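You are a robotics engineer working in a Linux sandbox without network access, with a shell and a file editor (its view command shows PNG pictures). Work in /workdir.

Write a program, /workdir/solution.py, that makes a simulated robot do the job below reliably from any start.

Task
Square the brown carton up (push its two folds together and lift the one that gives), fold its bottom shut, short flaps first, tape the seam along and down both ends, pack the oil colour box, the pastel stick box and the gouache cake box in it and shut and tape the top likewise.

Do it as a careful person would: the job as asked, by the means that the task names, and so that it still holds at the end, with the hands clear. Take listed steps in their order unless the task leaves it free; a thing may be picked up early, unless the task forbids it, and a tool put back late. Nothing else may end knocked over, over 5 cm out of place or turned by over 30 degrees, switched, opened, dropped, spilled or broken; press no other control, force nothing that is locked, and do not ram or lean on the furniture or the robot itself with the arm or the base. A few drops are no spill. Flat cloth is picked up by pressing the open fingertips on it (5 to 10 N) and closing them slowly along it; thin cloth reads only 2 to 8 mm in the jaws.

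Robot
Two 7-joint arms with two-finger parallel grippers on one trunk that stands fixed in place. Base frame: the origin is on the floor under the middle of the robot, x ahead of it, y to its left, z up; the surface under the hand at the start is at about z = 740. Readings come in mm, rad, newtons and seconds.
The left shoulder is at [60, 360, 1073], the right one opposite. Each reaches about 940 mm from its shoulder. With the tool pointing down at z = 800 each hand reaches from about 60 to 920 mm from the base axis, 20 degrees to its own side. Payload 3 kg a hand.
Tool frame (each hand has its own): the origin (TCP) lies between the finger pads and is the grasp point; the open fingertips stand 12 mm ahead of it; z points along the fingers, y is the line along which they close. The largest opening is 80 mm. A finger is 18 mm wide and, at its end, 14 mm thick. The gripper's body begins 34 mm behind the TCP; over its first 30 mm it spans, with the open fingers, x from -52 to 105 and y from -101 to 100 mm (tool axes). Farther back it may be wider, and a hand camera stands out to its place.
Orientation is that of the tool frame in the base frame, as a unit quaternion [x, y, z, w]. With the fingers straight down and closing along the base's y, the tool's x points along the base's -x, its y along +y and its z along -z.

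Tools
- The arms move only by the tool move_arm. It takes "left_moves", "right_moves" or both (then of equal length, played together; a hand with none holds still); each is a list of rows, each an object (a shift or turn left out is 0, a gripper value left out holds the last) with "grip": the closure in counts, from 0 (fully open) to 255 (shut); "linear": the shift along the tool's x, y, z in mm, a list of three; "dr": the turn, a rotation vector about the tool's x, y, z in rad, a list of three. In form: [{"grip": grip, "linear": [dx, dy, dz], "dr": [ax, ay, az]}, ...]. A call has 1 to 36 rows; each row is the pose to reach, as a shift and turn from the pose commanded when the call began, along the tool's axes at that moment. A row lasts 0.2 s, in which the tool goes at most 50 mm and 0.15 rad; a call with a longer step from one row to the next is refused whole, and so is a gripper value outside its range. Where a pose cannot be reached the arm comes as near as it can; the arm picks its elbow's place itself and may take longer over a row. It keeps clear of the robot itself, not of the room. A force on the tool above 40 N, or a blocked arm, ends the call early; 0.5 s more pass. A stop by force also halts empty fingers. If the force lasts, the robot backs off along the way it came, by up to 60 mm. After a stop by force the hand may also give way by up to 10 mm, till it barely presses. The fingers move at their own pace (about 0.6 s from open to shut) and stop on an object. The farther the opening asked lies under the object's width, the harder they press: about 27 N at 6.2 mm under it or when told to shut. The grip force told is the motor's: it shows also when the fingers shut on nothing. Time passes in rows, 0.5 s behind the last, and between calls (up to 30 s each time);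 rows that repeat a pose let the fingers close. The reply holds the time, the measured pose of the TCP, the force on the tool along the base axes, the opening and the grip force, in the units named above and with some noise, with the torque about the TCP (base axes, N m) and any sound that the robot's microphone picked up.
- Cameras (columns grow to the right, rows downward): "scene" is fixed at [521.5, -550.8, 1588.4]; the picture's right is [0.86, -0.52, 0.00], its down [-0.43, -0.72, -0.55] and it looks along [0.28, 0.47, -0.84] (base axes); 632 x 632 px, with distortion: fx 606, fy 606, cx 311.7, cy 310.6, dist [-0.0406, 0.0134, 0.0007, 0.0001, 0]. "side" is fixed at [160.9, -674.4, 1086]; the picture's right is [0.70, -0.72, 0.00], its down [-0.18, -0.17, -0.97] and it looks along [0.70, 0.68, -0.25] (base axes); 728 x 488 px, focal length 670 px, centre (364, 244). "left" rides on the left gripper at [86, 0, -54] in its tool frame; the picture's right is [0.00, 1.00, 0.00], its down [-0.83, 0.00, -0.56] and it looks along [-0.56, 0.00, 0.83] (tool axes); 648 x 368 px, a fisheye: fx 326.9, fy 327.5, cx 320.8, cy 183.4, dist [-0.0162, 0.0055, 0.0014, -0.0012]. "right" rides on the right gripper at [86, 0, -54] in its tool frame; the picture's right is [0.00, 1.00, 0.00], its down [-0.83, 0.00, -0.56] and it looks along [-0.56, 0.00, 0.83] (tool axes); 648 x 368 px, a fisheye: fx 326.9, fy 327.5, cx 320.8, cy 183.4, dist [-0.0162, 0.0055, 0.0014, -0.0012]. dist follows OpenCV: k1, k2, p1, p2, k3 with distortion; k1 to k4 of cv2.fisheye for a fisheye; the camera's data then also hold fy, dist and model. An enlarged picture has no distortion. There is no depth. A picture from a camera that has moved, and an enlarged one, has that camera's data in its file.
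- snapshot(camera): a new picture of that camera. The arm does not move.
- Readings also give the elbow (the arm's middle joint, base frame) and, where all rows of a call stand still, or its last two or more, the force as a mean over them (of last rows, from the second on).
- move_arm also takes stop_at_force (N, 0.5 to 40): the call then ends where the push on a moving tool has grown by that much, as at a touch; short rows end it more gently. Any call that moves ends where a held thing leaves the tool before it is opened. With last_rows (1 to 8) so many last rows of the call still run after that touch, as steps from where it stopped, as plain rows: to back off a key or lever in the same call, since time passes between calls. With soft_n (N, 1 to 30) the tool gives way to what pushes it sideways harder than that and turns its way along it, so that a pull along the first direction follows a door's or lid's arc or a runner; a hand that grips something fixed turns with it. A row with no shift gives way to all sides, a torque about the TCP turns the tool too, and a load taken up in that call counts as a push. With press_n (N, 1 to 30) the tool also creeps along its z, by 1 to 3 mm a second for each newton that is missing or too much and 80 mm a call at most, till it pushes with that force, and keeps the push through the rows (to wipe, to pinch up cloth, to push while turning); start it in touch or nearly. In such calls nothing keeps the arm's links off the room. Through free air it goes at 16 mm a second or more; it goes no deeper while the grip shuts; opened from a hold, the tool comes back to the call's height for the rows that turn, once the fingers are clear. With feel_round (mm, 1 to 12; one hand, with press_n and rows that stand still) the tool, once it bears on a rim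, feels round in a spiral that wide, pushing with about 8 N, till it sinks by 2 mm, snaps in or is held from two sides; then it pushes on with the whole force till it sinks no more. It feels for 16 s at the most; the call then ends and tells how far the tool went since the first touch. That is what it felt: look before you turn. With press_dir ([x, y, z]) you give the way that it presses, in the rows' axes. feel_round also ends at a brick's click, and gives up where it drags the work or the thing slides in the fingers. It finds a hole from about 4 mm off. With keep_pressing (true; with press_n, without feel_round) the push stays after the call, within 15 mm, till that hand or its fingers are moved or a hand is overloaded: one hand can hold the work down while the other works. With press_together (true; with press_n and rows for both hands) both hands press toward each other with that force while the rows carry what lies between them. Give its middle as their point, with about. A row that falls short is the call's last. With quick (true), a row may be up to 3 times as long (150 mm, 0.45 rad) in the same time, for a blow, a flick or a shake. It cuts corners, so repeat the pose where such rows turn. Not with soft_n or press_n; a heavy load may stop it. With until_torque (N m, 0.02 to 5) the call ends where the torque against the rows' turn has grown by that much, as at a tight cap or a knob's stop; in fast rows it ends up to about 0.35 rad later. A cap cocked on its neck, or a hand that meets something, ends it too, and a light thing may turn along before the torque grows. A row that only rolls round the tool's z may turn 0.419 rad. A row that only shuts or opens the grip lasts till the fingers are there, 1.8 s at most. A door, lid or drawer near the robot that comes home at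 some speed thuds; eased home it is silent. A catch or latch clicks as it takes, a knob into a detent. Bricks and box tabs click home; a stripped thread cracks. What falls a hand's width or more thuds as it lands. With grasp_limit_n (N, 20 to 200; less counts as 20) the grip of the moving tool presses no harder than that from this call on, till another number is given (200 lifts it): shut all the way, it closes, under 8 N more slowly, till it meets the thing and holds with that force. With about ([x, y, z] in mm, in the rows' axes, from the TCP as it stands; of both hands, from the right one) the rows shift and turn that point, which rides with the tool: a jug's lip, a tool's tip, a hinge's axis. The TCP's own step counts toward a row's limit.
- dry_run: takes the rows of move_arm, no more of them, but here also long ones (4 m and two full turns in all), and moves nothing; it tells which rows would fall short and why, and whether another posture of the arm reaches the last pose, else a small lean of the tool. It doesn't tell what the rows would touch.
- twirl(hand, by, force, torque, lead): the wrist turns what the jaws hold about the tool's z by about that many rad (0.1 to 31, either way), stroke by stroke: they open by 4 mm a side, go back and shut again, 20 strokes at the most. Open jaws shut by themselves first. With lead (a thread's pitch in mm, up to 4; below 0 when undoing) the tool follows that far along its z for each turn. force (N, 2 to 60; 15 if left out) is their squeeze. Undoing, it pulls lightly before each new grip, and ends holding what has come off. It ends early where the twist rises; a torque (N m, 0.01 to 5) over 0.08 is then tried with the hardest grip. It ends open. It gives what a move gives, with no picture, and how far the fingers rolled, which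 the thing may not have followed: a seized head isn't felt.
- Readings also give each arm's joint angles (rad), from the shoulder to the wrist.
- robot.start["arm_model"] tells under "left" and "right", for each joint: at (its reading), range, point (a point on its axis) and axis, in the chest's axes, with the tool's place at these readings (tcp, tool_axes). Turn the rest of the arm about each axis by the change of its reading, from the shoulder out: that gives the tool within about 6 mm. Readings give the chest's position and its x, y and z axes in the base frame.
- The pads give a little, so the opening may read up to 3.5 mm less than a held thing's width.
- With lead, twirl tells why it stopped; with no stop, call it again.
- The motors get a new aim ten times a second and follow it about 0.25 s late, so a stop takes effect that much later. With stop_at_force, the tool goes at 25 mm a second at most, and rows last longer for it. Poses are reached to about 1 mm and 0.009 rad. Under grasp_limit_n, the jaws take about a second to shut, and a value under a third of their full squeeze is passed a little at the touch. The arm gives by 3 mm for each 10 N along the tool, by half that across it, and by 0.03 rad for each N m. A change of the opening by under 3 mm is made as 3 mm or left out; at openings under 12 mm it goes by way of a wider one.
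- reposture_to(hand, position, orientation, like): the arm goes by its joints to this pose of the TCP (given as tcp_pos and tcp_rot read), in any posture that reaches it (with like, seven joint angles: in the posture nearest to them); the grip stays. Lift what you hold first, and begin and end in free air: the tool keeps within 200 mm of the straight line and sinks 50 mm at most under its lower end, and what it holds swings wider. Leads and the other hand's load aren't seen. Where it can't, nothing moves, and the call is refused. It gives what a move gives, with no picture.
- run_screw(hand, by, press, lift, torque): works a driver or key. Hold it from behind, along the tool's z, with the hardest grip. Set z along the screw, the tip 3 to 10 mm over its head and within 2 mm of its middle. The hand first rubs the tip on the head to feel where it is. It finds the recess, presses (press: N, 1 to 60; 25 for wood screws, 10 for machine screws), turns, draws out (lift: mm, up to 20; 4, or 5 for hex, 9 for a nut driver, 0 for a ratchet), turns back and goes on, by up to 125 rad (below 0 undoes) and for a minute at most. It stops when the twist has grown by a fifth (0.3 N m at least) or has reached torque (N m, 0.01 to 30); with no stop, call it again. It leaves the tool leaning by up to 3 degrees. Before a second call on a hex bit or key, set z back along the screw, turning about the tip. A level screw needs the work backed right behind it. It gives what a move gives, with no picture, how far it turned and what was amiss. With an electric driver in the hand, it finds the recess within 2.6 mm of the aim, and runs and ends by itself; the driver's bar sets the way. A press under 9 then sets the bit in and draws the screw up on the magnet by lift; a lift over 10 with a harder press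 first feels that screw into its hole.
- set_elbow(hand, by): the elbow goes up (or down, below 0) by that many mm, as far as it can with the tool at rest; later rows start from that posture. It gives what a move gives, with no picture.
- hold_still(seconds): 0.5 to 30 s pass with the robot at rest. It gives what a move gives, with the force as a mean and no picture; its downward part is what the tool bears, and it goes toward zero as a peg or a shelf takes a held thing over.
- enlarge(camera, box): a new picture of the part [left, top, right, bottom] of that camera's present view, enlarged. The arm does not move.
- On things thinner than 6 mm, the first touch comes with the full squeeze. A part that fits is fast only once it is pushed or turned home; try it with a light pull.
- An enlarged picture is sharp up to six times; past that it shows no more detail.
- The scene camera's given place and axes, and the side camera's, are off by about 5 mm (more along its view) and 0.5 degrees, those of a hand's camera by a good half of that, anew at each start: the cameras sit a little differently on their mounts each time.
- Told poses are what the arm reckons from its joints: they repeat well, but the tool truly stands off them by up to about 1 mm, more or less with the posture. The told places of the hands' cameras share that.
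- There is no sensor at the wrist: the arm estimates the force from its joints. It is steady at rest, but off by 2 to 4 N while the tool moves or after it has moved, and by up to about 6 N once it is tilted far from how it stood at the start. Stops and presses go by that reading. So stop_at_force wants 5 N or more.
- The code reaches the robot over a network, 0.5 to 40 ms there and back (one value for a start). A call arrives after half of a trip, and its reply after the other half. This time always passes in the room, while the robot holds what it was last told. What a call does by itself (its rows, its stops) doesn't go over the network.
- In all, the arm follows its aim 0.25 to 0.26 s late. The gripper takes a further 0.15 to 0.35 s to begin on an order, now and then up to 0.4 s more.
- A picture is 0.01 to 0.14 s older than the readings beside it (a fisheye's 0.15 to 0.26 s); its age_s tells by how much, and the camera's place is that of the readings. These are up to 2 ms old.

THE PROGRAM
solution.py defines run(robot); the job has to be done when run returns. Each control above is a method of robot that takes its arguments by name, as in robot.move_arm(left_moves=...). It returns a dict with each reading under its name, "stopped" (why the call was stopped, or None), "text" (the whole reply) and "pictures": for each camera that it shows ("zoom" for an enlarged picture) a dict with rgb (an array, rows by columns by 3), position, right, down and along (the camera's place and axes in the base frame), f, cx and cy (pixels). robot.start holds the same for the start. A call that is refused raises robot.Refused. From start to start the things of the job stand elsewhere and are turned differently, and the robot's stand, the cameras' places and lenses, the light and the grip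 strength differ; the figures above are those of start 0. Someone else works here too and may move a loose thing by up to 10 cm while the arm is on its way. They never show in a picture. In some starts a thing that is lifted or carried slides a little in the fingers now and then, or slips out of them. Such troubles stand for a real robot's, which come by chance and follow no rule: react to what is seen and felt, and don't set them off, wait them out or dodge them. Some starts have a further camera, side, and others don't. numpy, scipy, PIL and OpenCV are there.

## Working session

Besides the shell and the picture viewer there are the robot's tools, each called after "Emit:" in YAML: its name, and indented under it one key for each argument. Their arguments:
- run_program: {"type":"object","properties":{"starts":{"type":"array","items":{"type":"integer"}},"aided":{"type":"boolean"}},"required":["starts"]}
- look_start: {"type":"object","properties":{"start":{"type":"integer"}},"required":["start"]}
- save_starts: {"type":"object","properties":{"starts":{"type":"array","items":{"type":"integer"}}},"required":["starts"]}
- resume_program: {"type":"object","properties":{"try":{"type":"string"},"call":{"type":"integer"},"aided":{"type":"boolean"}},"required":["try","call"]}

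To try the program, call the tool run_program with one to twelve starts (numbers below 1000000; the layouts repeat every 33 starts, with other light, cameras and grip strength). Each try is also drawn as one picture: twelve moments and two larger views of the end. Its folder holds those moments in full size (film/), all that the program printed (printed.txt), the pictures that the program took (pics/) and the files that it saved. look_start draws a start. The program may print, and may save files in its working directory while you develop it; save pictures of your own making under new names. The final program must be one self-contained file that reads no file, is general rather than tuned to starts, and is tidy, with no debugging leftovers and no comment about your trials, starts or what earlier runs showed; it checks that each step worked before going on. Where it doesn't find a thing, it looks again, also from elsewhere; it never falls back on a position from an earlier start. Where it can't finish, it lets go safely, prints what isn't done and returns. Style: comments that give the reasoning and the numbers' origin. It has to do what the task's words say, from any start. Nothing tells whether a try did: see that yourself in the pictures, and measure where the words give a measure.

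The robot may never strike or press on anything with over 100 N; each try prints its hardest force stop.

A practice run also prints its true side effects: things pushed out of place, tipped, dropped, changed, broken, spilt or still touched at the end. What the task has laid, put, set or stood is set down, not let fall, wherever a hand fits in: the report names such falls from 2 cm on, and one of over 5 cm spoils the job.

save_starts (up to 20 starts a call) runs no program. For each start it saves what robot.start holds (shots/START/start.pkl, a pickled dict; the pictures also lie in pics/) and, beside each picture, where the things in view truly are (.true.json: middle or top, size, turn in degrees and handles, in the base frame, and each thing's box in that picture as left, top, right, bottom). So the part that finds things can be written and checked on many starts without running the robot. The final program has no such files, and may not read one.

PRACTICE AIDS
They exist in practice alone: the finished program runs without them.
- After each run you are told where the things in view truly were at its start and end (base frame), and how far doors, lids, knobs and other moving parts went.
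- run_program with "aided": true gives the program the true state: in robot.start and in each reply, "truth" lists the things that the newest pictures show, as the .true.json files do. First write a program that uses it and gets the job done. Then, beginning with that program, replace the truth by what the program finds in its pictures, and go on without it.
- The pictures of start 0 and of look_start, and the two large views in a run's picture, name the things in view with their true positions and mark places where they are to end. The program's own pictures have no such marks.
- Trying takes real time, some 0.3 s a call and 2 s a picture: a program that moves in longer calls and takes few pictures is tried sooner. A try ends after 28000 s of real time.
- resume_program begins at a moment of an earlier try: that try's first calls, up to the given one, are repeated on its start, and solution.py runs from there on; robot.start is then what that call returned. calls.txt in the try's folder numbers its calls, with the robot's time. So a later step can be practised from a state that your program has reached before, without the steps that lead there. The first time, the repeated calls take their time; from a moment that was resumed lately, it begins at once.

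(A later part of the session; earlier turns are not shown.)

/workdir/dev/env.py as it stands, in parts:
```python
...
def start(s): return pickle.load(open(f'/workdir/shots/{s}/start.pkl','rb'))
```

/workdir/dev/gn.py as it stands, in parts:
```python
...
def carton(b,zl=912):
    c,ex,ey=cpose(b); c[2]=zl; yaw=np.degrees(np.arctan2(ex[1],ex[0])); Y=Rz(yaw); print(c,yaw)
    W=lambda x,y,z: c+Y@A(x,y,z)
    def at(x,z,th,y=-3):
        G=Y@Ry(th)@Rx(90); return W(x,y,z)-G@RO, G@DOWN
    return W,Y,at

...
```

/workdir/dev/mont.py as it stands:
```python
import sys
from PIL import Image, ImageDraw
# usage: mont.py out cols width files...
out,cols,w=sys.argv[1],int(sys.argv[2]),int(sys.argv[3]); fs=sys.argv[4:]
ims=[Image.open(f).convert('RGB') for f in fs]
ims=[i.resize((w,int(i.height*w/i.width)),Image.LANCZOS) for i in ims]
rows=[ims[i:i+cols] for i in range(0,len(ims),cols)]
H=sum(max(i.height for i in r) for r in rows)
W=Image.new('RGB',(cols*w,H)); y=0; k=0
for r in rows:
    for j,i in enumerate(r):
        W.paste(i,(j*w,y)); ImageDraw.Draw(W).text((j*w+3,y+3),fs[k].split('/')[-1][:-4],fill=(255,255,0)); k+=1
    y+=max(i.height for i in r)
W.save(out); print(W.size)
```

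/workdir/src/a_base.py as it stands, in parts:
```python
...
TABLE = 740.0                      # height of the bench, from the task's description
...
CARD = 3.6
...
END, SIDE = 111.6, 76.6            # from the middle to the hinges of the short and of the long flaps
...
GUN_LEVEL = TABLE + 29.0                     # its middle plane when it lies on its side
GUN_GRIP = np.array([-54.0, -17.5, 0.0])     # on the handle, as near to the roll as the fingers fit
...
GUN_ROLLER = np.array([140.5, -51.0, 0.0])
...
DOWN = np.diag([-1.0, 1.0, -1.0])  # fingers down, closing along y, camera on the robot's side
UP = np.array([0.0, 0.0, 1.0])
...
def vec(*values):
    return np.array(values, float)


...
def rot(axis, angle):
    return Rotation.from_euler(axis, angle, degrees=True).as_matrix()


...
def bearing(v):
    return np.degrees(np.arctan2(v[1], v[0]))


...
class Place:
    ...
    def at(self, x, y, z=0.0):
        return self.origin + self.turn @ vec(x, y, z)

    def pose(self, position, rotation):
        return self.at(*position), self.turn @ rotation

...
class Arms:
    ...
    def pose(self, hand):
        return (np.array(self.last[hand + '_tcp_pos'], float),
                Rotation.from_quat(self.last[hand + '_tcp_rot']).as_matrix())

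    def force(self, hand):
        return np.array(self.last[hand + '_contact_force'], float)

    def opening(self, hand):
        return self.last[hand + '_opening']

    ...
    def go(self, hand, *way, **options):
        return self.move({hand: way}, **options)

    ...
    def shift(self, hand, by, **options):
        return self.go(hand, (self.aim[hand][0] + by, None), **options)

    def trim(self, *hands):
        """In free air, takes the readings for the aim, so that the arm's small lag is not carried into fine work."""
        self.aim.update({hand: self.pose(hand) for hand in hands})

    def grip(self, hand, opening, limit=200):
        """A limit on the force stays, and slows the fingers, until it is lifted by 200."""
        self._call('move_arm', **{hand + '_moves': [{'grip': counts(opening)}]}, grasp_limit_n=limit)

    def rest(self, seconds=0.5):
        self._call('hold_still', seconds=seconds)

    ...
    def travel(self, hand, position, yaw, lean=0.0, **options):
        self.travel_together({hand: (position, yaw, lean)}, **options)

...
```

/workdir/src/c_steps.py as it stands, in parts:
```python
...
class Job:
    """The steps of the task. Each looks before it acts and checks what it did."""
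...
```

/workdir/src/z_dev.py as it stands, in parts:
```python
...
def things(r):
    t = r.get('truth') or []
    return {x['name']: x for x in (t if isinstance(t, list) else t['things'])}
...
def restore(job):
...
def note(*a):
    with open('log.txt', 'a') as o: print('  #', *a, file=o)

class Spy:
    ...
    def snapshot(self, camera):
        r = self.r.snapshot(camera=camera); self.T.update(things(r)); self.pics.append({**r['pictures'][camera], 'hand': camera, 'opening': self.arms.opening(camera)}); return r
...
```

```bash
cd /workdir
cat > dev/x1.py <<'E'

def run(robot):
    job = Job(robot); arms = job.arms; restore(job); carton = job.carton
    wall, top = END + CARD / 2, CARD / 2
    def zoom(p, half=70):
        c = robot.start['pictures'].get('scene') or robot.snapshot(camera='scene')['pictures']['scene']
        q = (p - vec(*c['position'])) @ np.column_stack([c[k] for k in ('right', 'down', 'along')]); u, v = c['f'] * q[:2] / q[2] + (c['cx'], c['cy'])
        robot.enlarge(camera='scene', box=[int(max(u - half, 0)), int(max(v - half, 0)), int(min(u + half, 631)), int(min(v + half, 631))])
    for n, (gx, tilt, butt) in enumerate(((-27, 0, 1), (-33, 30, 1), (-45, 35, 0))):
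        G = vec(gx, -17.5, 0); T = rot('y', -tilt) @ DOWN
        def hand(origin, turn, at): return origin + turn @ (G - at), turn @ T
        def gun_at(x, z, pitch, y=-3.0): return carton.pose(*hand(vec(x, y, z), rot('y', pitch) @ rot('x', 90), GUN_ROLLER))
        def raised(share):
            foot = GUN_ROLLER + (TABLE - GUN_LEVEL) * UP
            turn = rot('z', gun.yaw - 40 * share) @ rot('y', 26 * share) @ rot('x', 72 * share)
            return hand(gun.at(*foot) + 9 * np.hypot(*turn[2, :2]) * UP, turn, foot)
        def say(*a):
            h = arms.heard; arms.heard = ''; p, R = arms.pose('right'); g = things(arms.last).get('red tape gun'); s = ''; R = R @ T.T
            if g:
                c, k = (vec(*g['centre']) - p) @ R, (vec(*g['handles'][0]) - p) @ R; d = c - k
                s = f'c{c + G} ang{bearing(d) - 10.3:.1f} sw{np.degrees(np.arctan2(d[2], d[0])):.1f}'
            note('X', *a, 'F', arms.force('right') @ carton.turn, 'M %.2f' % (vec(*arms.last['right_moment']) @ R)[2], 'o', arms.opening('right'), s, h[6:])
        arms.travel('right', job.gun.at(*GUN_GRIP) + 190 * UP, job.gun.yaw, opening=40)
        gun = job.gun = job.eyes.gun(job.gun)
        if n == 0:
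            zoom(gun.at(0, 0, 0), 100)
            arms.travel('right', gun.at(50, -17, 110), gun.yaw); arms.rest(); robot.snapshot(camera='right')
        R0 = gun.turn @ T; back = gun.turn @ vec(-14 * butt, 0, 0)
        arms.go('right', (gun.at(*G) + back + 55 * UP, R0)); arms.trim('right')
        arms.go('right', (gun.at(*G) + back, R0), step=10, until_force=20)
        robot.snapshot(camera='scene')
        if butt:
            arms.grip('right', 27); say('loose')
            for d in (-8, -5, -2, 1):
                arms.go('right', (gun.at(*G) + gun.turn @ vec(d, 0, 0), R0), step=3); say('slide', d)
        arms.grip('right', 0); arms.holding['right'] = 'gun'; say('held', gx, tilt); zoom(gun.at(*G), 60)
        g = things(arms.last)['red tape gun']; p, R = arms.pose('right'); G = -(vec(*g['centre']) - p) @ (R @ T.T); G[1:] = -17.5, 0
        arms.go('right', *map(raised, np.linspace(0.1, 1, 10)), step=20); say('raised', G)
        low = TABLE + 45 - carton.origin[2]
        arms.go('right', (arms.aim['right'][0] + 30 * UP, None), gun_at(110, low, 45, -230), gun_at(138, -57, 88, -120), gun_at(140, -57, 88), step=35, turn=7)
        robot.snapshot(camera='scene'); arms.rest(); say('air')
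        x0 = wall + 12
        for d in (0, 4, 8, 12, 16):
            arms.go('right', gun_at(x0 - d, -57, 88), step=5); say('in', d)
        zoom(arms.pose('right')[0] - 80 * UP, 110)
        arms.go('right', gun_at(x0 - 16, -32, 88), step=6); say(' mid')
        arms.go('right', gun_at(x0 - 16, -7, 88), step=6); say(' up')
        arms.go('right', gun_at(x0 + 12, -7, 88), step=10); say(' off')
        up = raised(1)
        arms.go('right', gun_at(140, -7, 88, -190), (up[0] + 50 * UP, up[1]), step=35, turn=7)
        arms.go('right', *map(raised, np.linspace(1, 0.02, 10)), step=20)
        arms.holding['right'] = None; arms.grip('right', 32); arms.shift('right', gun.turn @ vec(-20, 0, 0)); arms.shift('right', 120 * UP)
E
dev/m "" dev/x1.py; python3 -c "
import numpy as np
from scipy.spatial.transform import Rotation as R
print((R.from_euler('y',-30,degrees=True).as_matrix()@np.diag([-1,1,-1.]))[:,2])"
```

```text
[ 0.5        0.        -0.8660254]
```

Emit:
resume_program:
  try: "069_start100"
  call: 190
  aided: true

```text
start 100: the program crashed; ended at 397 s after 68 calls; force stops 2, the hardest at 179 N; side effects: cp carton back bottom is still touched; cp carton front bottom is still touched; cp gun is still touched; picture: runs/071_start100/film.png
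truly, at the start (base frame, mm): brown carton middle [646.0, -214.0, 742.0], turned -109.0 degrees; oil colour box middle [681.0, 11.0, 755.0], turned 5.0 degrees; brown carton inside top [606.0, -200.0, 818.0], turned -109.0 degrees; pastel stick box middle [616.0, 128.0, 753.0], turned 62.0 degrees; gouache cake box middle [829.0, 65.0, 751.0], turned -12.0 degrees; brown carton back bottom flap middle [515.0, -327.0, 751.0], turned to 0.0 degrees (shut 90.0, open 0.0); brown carton right bottom flap middle [507.0, -362.0, 744.0], turned to -0.0 degrees (shut 90.0, open 0.0); brown carton back wall middle [596.0, -356.0, 751.0], turned to 178.0 degrees (shut 90.0, open 0.0); brown carton right wall middle [585.0, -389.0, 744.0], turned to 2.0 degrees (shut 90.0, open 0.0); brown carton front bottom flap middle [564.0, -186.0, 742.0], turned to 0.0 degrees (shut 90.0, open 0.0); brown carton left bottom flap middle [579.0, -154.0, 748.0], turned to 0.0 degrees (shut 90.0, open 0.0); brown carton back top flap middle [678.0, -384.0, 751.0], turned to 0.0 degrees (shut 90.0, open 0.0); brown carton left wall middle [657.0, -181.0, 748.0], turned to 2.0 degrees (shut 90.0, open 0.0); brown carton right top flap middle [663.0, -416.0, 744.0], turned to -0.0 degrees (shut 90.0, open 0.0); brown carton front top flap middle [727.0, -242.0, 742.0], turned to 0.0 degrees (shut 90.0, open 0.0); brown carton left top flap middle [735.0, -208.0, 748.0], turned to 0.0 degrees (shut 90.0, open 0.0)
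truly, at the end (base frame, mm): brown carton middle [637.0, -5.0, 864.0], turned 175.0 degrees; oil colour box middle [656.0, 255.0, 755.0], turned 0.0 degrees; brown carton inside top [630.0, -82.0, 906.0], turned 175.0 degrees; pastel stick box middle [533.0, 255.0, 753.0], turned 0.0 degrees; gouache cake box middle [535.0, 404.0, 751.0], turned 0.0 degrees; brown carton right bottom flap middle [553.0, -77.0, 909.0], turned to 89.6 degrees (shut 90.0, open 0.0); brown carton right wall middle [515.0, -72.0, 864.0], turned to 87.4 degrees (shut 90.0, open 0.0); red tape gun middle [656.0, -561.0, 774.0], turned 5.0 degrees; brown carton back bottom flap middle [620.0, -120.0, 916.0], turned to 85.1 degrees (shut 90.0, open 0.0); brown carton front bottom flap middle [633.0, -43.0, 916.0], turned to 84.6 degrees (shut 90.0, open 0.0); brown carton back wall middle [617.0, -158.0, 864.0], turned to 92.6 degrees (shut 90.0, open 0.0); brown carton right top flap middle [516.0, -72.0, 782.0], turned to 0.0 degrees (shut 90.0, open 0.0); brown carton left bottom flap middle [700.0, -86.0, 909.0], turned to 89.6 degrees (shut 90.0, open 0.0); brown carton back top flap middle [617.0, -156.0, 778.0], turned to 2.5 degrees (shut 90.0, open 0.0); brown carton front top flap middle [637.0, -6.0, 778.0], turned to 0.8 degrees (shut 90.0, open 0.0); brown carton left wall middle [738.0, -91.0, 865.0], turned to 87.4 degrees (shut 90.0, open 0.0)
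truly, parts that move: brown carton back bottom flap turns from 90 (shut) to 0 (open) degrees: 0 at the start, 0 to 90.3 on the way, 85.1 at the end; brown carton right bottom flap turns from 90 (shut) to 0 (open) degrees: -0 at the start, -0 to 90 on the way, 89.6 at the end; brown carton back wall turns from 90 (shut) to 0 (open) degrees: 178 at the start, 92.6 to 178 on the way, 92.6 at the end; brown carton right wall turns from 90 (shut) to 0 (open) degrees: 2 at the start, 2 to 87.4 on the way, 87.4 at the end; brown carton front bottom flap turns from 90 (shut) to 0 (open) degrees: 0 at the start, 0 to 90.3 on the way, 84.6 at the end; brown carton left bottom flap turns from 90 (shut) to 0 (open) degrees: 0 at the start, 0 to 89.9 on the way, 89.6 at the end; brown carton back top flap turns from 90 (shut) to 0 (open) degrees: 0 at the start, 0 to 2.5 on the way, 2.5 at the end; brown carton left wall turns from 90 (shut) to 0 (open) degrees: 2 at the start, 2 to 87.4 on the way, 87.4 at the end
restored hold_seam mismatch 0.5
Traceback (most recent call last):
  File "solution.py", line 1751, in run
    arms.go('right', *map(raised, np.linspace(1, 0.02, 10)), step=20)
    ~~~~~~~^^^^^^^^^^^^^^^^^^^^^^^^^^^^^^^^^^^^^^^^^^^^^^^^^^^^^^^^^^
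  File "solution.py", line 215, in go
    return self.move({hand: way}, **options)
           ~~~~~~~~~^^^^^^^^^^^^^^^^^^^^^^^^
  File "solution.py", line 211, in move
    raise Trouble(stopped) if stopped else OutOfReach('a pose was out of reach')
<run_path>.Trouble: stopped in row 21 (right hand): the force on the tool passed its limit at 179 N (the readings are from after the stop); the commanded pose is now the measured one
```

```bash
cd /workdir && dev/lg 071 '# X|stopped' 70 200 | sed 's/ # X //'; ls runs/071_start100/pics | grep -v json; python3 dev/mont.py tmp/a.png 3 500 $(ls runs/071_start100/pics/*zoom*.png) $(ls runs/071_start100/pics/*right.png | tail -2)
```

```text
loose F [0.3 -0.5 -0.1] M 0.09 o 27.1 c[12.7 -1. 0.5] ang0.3 sw0.2 
slide -8 F [-0.5 -0.2 0.] M 0.06 o 27.1 c[6.3 -1.6 -0.] ang0.3 sw0.2 
slide -5 F [0.2 0.4 -1.] M 0.08 o 27.1 c[3.8 -1. 0.1] ang0.2 sw0.1 
slide -2 F [0.4 -0.8 -1.2] M 0.18 o 27.1 c[0.7 -1.7 -0.2] ang0.2 sw0.1 
slide 1 F [0.3 0.2 -1.6] M 0.12 o 27.1 c[1.1 -2.3 0.6] ang0.2 sw0.1 
held -27 0 F [1.9 0.2 -1.5] M 0.11 o 22.0 c[1.5 -0.5 0.4] ang-0.1 sw0.1 
raised [-28.5 -17.5 0.] F [3.1 1.1 -8.] M -0.66 o 22.0 c[-0.6 -0.3 0.3] ang0.0 sw0.4 
air F [2.3 0.9 -8.7] M -0.61 o 22.0 c[-0.5 0.1 0.2] ang0.8 sw0.2 
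in 0 F [8.7 3.4 -8.] M -0.11 o 22.0 c[-0.4 -0.6 0.4] ang-0.0 sw0.6 
in 4 F [8.7 2.6 -9.] M 0.09 o 22.2 c[-0.4 -0.1 0.7] ang0.8 sw0.3 
in 8 F [8.8 2. -8.7] M 0.22 o 22.4 c[-0.4 1.1 -0.2] ang2.5 sw-0.7 
in 12 F [8.9 1.6 -8.2] M 0.17 o 22.9 c[-0.3 1. 0.2] ang3.1 sw-0.7 
in 16 F [8.7 1.4 -10.4] M 0.25 o 23.3 c[-0.1 2.2 -0.3] ang4.6 sw-1.6 
mid F [5.9 0.2 -10.4] M 0.20 o 23.3 c[-0.3 2.4 -0.5] ang4.9 sw-1.5 rip
up F [5.6 0.5 -9.6] M -0.07 o 23.3 c[-0.4 2.7 -0.3] ang5.3 sw-1.5 
off F [2. 0.7 -8.] M -0.63 o 22.0 c[1.7 0.3 -1.] ang0.3 sw-2.0 
363.1 _run_module_as_main:203 R[613.9 -586.4 778.7]F[3.1 -1.1 1.5]o40.0g0m28 C[636 -5 864] y175.0 t90 phi87 b 90 nan 87 87 t 0 0 2 1 stopped in row 6 (right hand): the force on the tool passed its lim
loose F [2.6 -0.7 1.8] M 0.27 o 27.1 c[11.7 0.2 -6.9] ang1.0 sw5.8 snap
slide -8 F [-3.6 -0.7 12.7] M 0.28 o 27.1 c[10.8 0.4 -1.6] ang1.1 sw7.9 
slide -5 F [-2.5 0.3 12.4] M 0.15 o 27.1 c[11.6 0.1 -1.3] ang1.2 sw8.0 
slide -2 F [0.6 0.8 12.8] M 0.10 o 27.1 c[10.8 0.8 -2.] ang1.7 sw7.8 
slide 1 F [-3. -0.3 12.6] M 0.12 o 27.1 c[11.5 0. -1.7] ang1.1 sw7.9 
held -33 30 F [-0.7 0. 12.3] M 0.28 o 22.2 c[11.2 0.6 -2.4] ang1.0 sw7.6 
raised [-44.2 -17.5 0.] F [1.4 0.7 -5.7] M -0.63 o 22.0 c[0.9 -0.3 -3.4] ang0.3 sw6.7 
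air F [3.2 2.8 -6.1] M -0.61 o 22.0 c[0.5 -0.6 -2.4] ang0.1 sw7.9 
in 0 F [4.7 0.3 -7.5] M -0.15 o 22.0 c[0.6 0.3 -2.6] ang0.3 sw7.6 
in 4 F [6.2 0.7 -9.6] M 0.10 o 22.0 c[0.6 -0.3 -3.2] ang0.3 sw6.9 
in 8 F [6.7 1. -9.2] M 0.05 o 22.4 c[-0. 0.9 -2.3] ang1.7 sw7.7 
in 12 F [8.2 1.4 -8.4] M 0.15 o 22.7 c[-0. 2. -2.7] ang3.4 sw7.5 
in 16 F [8.4 1.8 -7.3] M 0.16 o 23.1 c[0.1 1.9 -3.] ang4.0 sw7.4 
mid F [5. 0.7 -8.5] M 0.32 o 23.1 c[-0. 3.2 -3.] ang5.0 sw7.8 
up F [5.8 2.5 -9.2] M 0.14 o 23.3 c[0.2 2.4 -2.9] ang4.2 sw8.0 
off F [2.6 1. -7.5] M -0.51 o 22.0 c[1.7 -0. -1.9] ang0.6 sw7.9 
397.3 _run_module_as_main:203 R[611.4 -583.4 777.7]F[3.3 -1.1 -2.9]o22.0g22m33 C[636 -5 864] y175.0 t90 phi87 b 90 90 85 84 t 0 nan 2 1 stopped in row 21 (right hand): the force on the tool passed its
226_right.png
229_right.png
230_scene.png
231_zoom.png
234_right.png
237_scene.png
244_scene.png
245_zoom.png
248_scene.png
255_scene.png
256_zoom.png
268_right.png
271_scene.png
278_scene.png
279_zoom.png
282_scene.png
289_scene.png
290_zoom.png
(1500, 1283)
```

View /workdir/tmp/a.png

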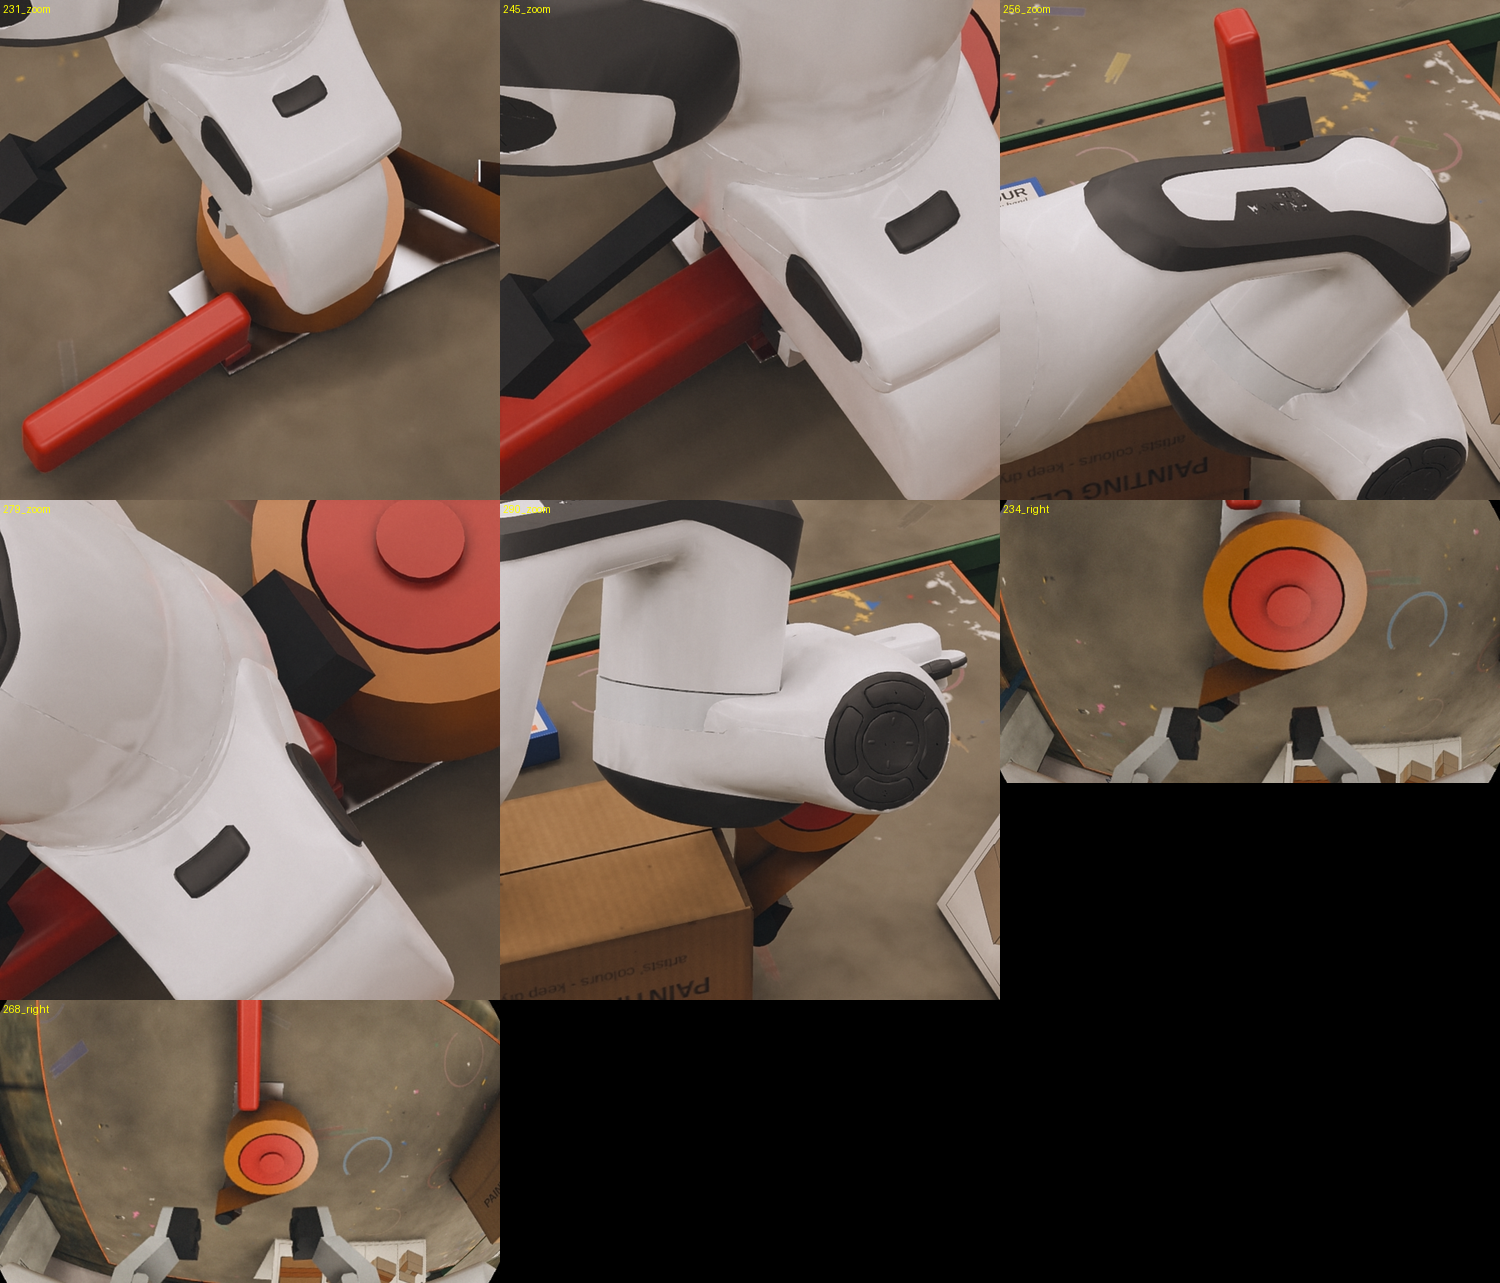

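```bash
cd /workdir
cat dev/t_card.py; cat dev/kin.py; python3 dev/mont.py tmp/a.png 4 380 $(for s in 1 2 3 5 7 12 15 18; do ls shots/$s/pics/*scene.png; done)
```

```text
exec(open('/workdir/dev/tv.py').read()); exec(open('/workdir/dev/cam.py').read())
E=[550,450,450,450,500,450,550,450,500,550,500,500,450,500,550,450,500,500,450,550,450,500,500,500,550,500,550,450,500,450,550,500,450]
ims=[]
for s in range(33):
    c=loadpic(f'/workdir/shots/{s}/pics/000_scene')
    im=ortho(c,(E[s]+400,-200,740),(1,0,0),(0,1,0),330,900,3.).copy()
    for d in (350,400,450): cv2.line(im,((d-235)//3,0),((d-235)//3,8),(0,255,255)); cv2.line(im,((d-235)//3,180),((d-235)//3,190),(0,255,255))
    cv2.putText(im,f'{s} {E[s]}',(2,295),0,.4,(255,255,0)); ims.append(im)
save(ims,11)
class Kin:
    def __init__(s, start, h):
        m=start['arm_model'][h]
        C=np.array(start['chest axes'],float).T; c=np.array(start['chest position'],float)
        s.at=np.array(m['at']); s.lo,s.hi=np.array(m['range']).T
        s.pt=np.array(m['point'])@C.T+c; s.ax=np.array([unit(a) for a in m['axis']])@C.T
        s.p0=C@np.array(m['tcp'])+c
        s.R0=Rot.from_matrix(C@np.array(m['tool_axes']).T).as_matrix()
    def fk(s,q):
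        Rs=Rot.from_rotvec(s.ax*(np.asarray(q)-s.at)[:,None]).as_matrix()
        R=np.eye(3); t=np.zeros(3); P=np.zeros((7,3)); W=np.zeros((7,3))
        for i in range(7):
            P[i]=R@s.pt[i]+t; W[i]=R@s.ax[i]
            R=R@Rs[i]; t=P[i]-R@s.pt[i]
        return R@s.p0+t, R@s.R0, P, W
    def ik(s,p,R,q0,it=60,margin=0.03):
        q=np.array(q0,float)
        for k in range(it):
            pp,RR,P,W=s.fk(q)
            e=np.r_[(p-pp)/300, Rot.from_matrix(R@RR.T).as_rotvec()]
            if np.linalg.norm(e)<1e-3: return q,0.
            J=np.vstack([np.cross(W,pp-P).T/300,W.T])
            n=np.linalg.norm(e)
            if n>0.4: e=e*0.4/n
            free=np.ones(7)
            for _ in range(3):
                Jf=J*free
                dq=Jf.T@np.linalg.solve(Jf@Jf.T+1e-3*np.eye(6),e)
                bad=((q+dq>s.hi-margin)&(dq>0))|((q+dq<s.lo+margin)&(dq<0))
                if not bad.any(): break
                free[bad]=0
            q=np.clip(q+dq,s.lo+margin,s.hi-margin)
        return q,n*300
(1520, 760)
```

View /workdir/tmp/a.png

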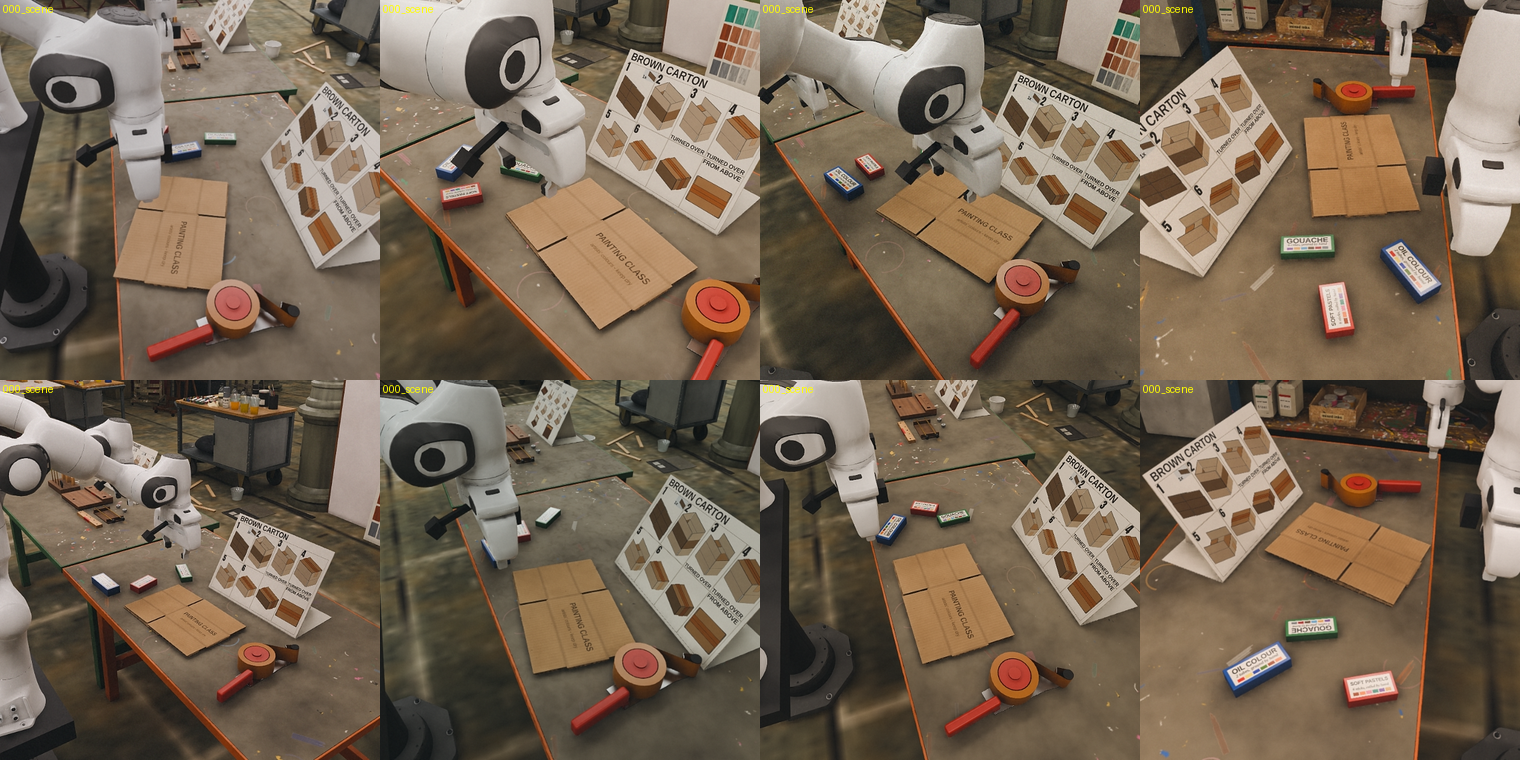

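```bash
cd /workdir; python3 dev/t_card.py
```

```text
(no output)
```

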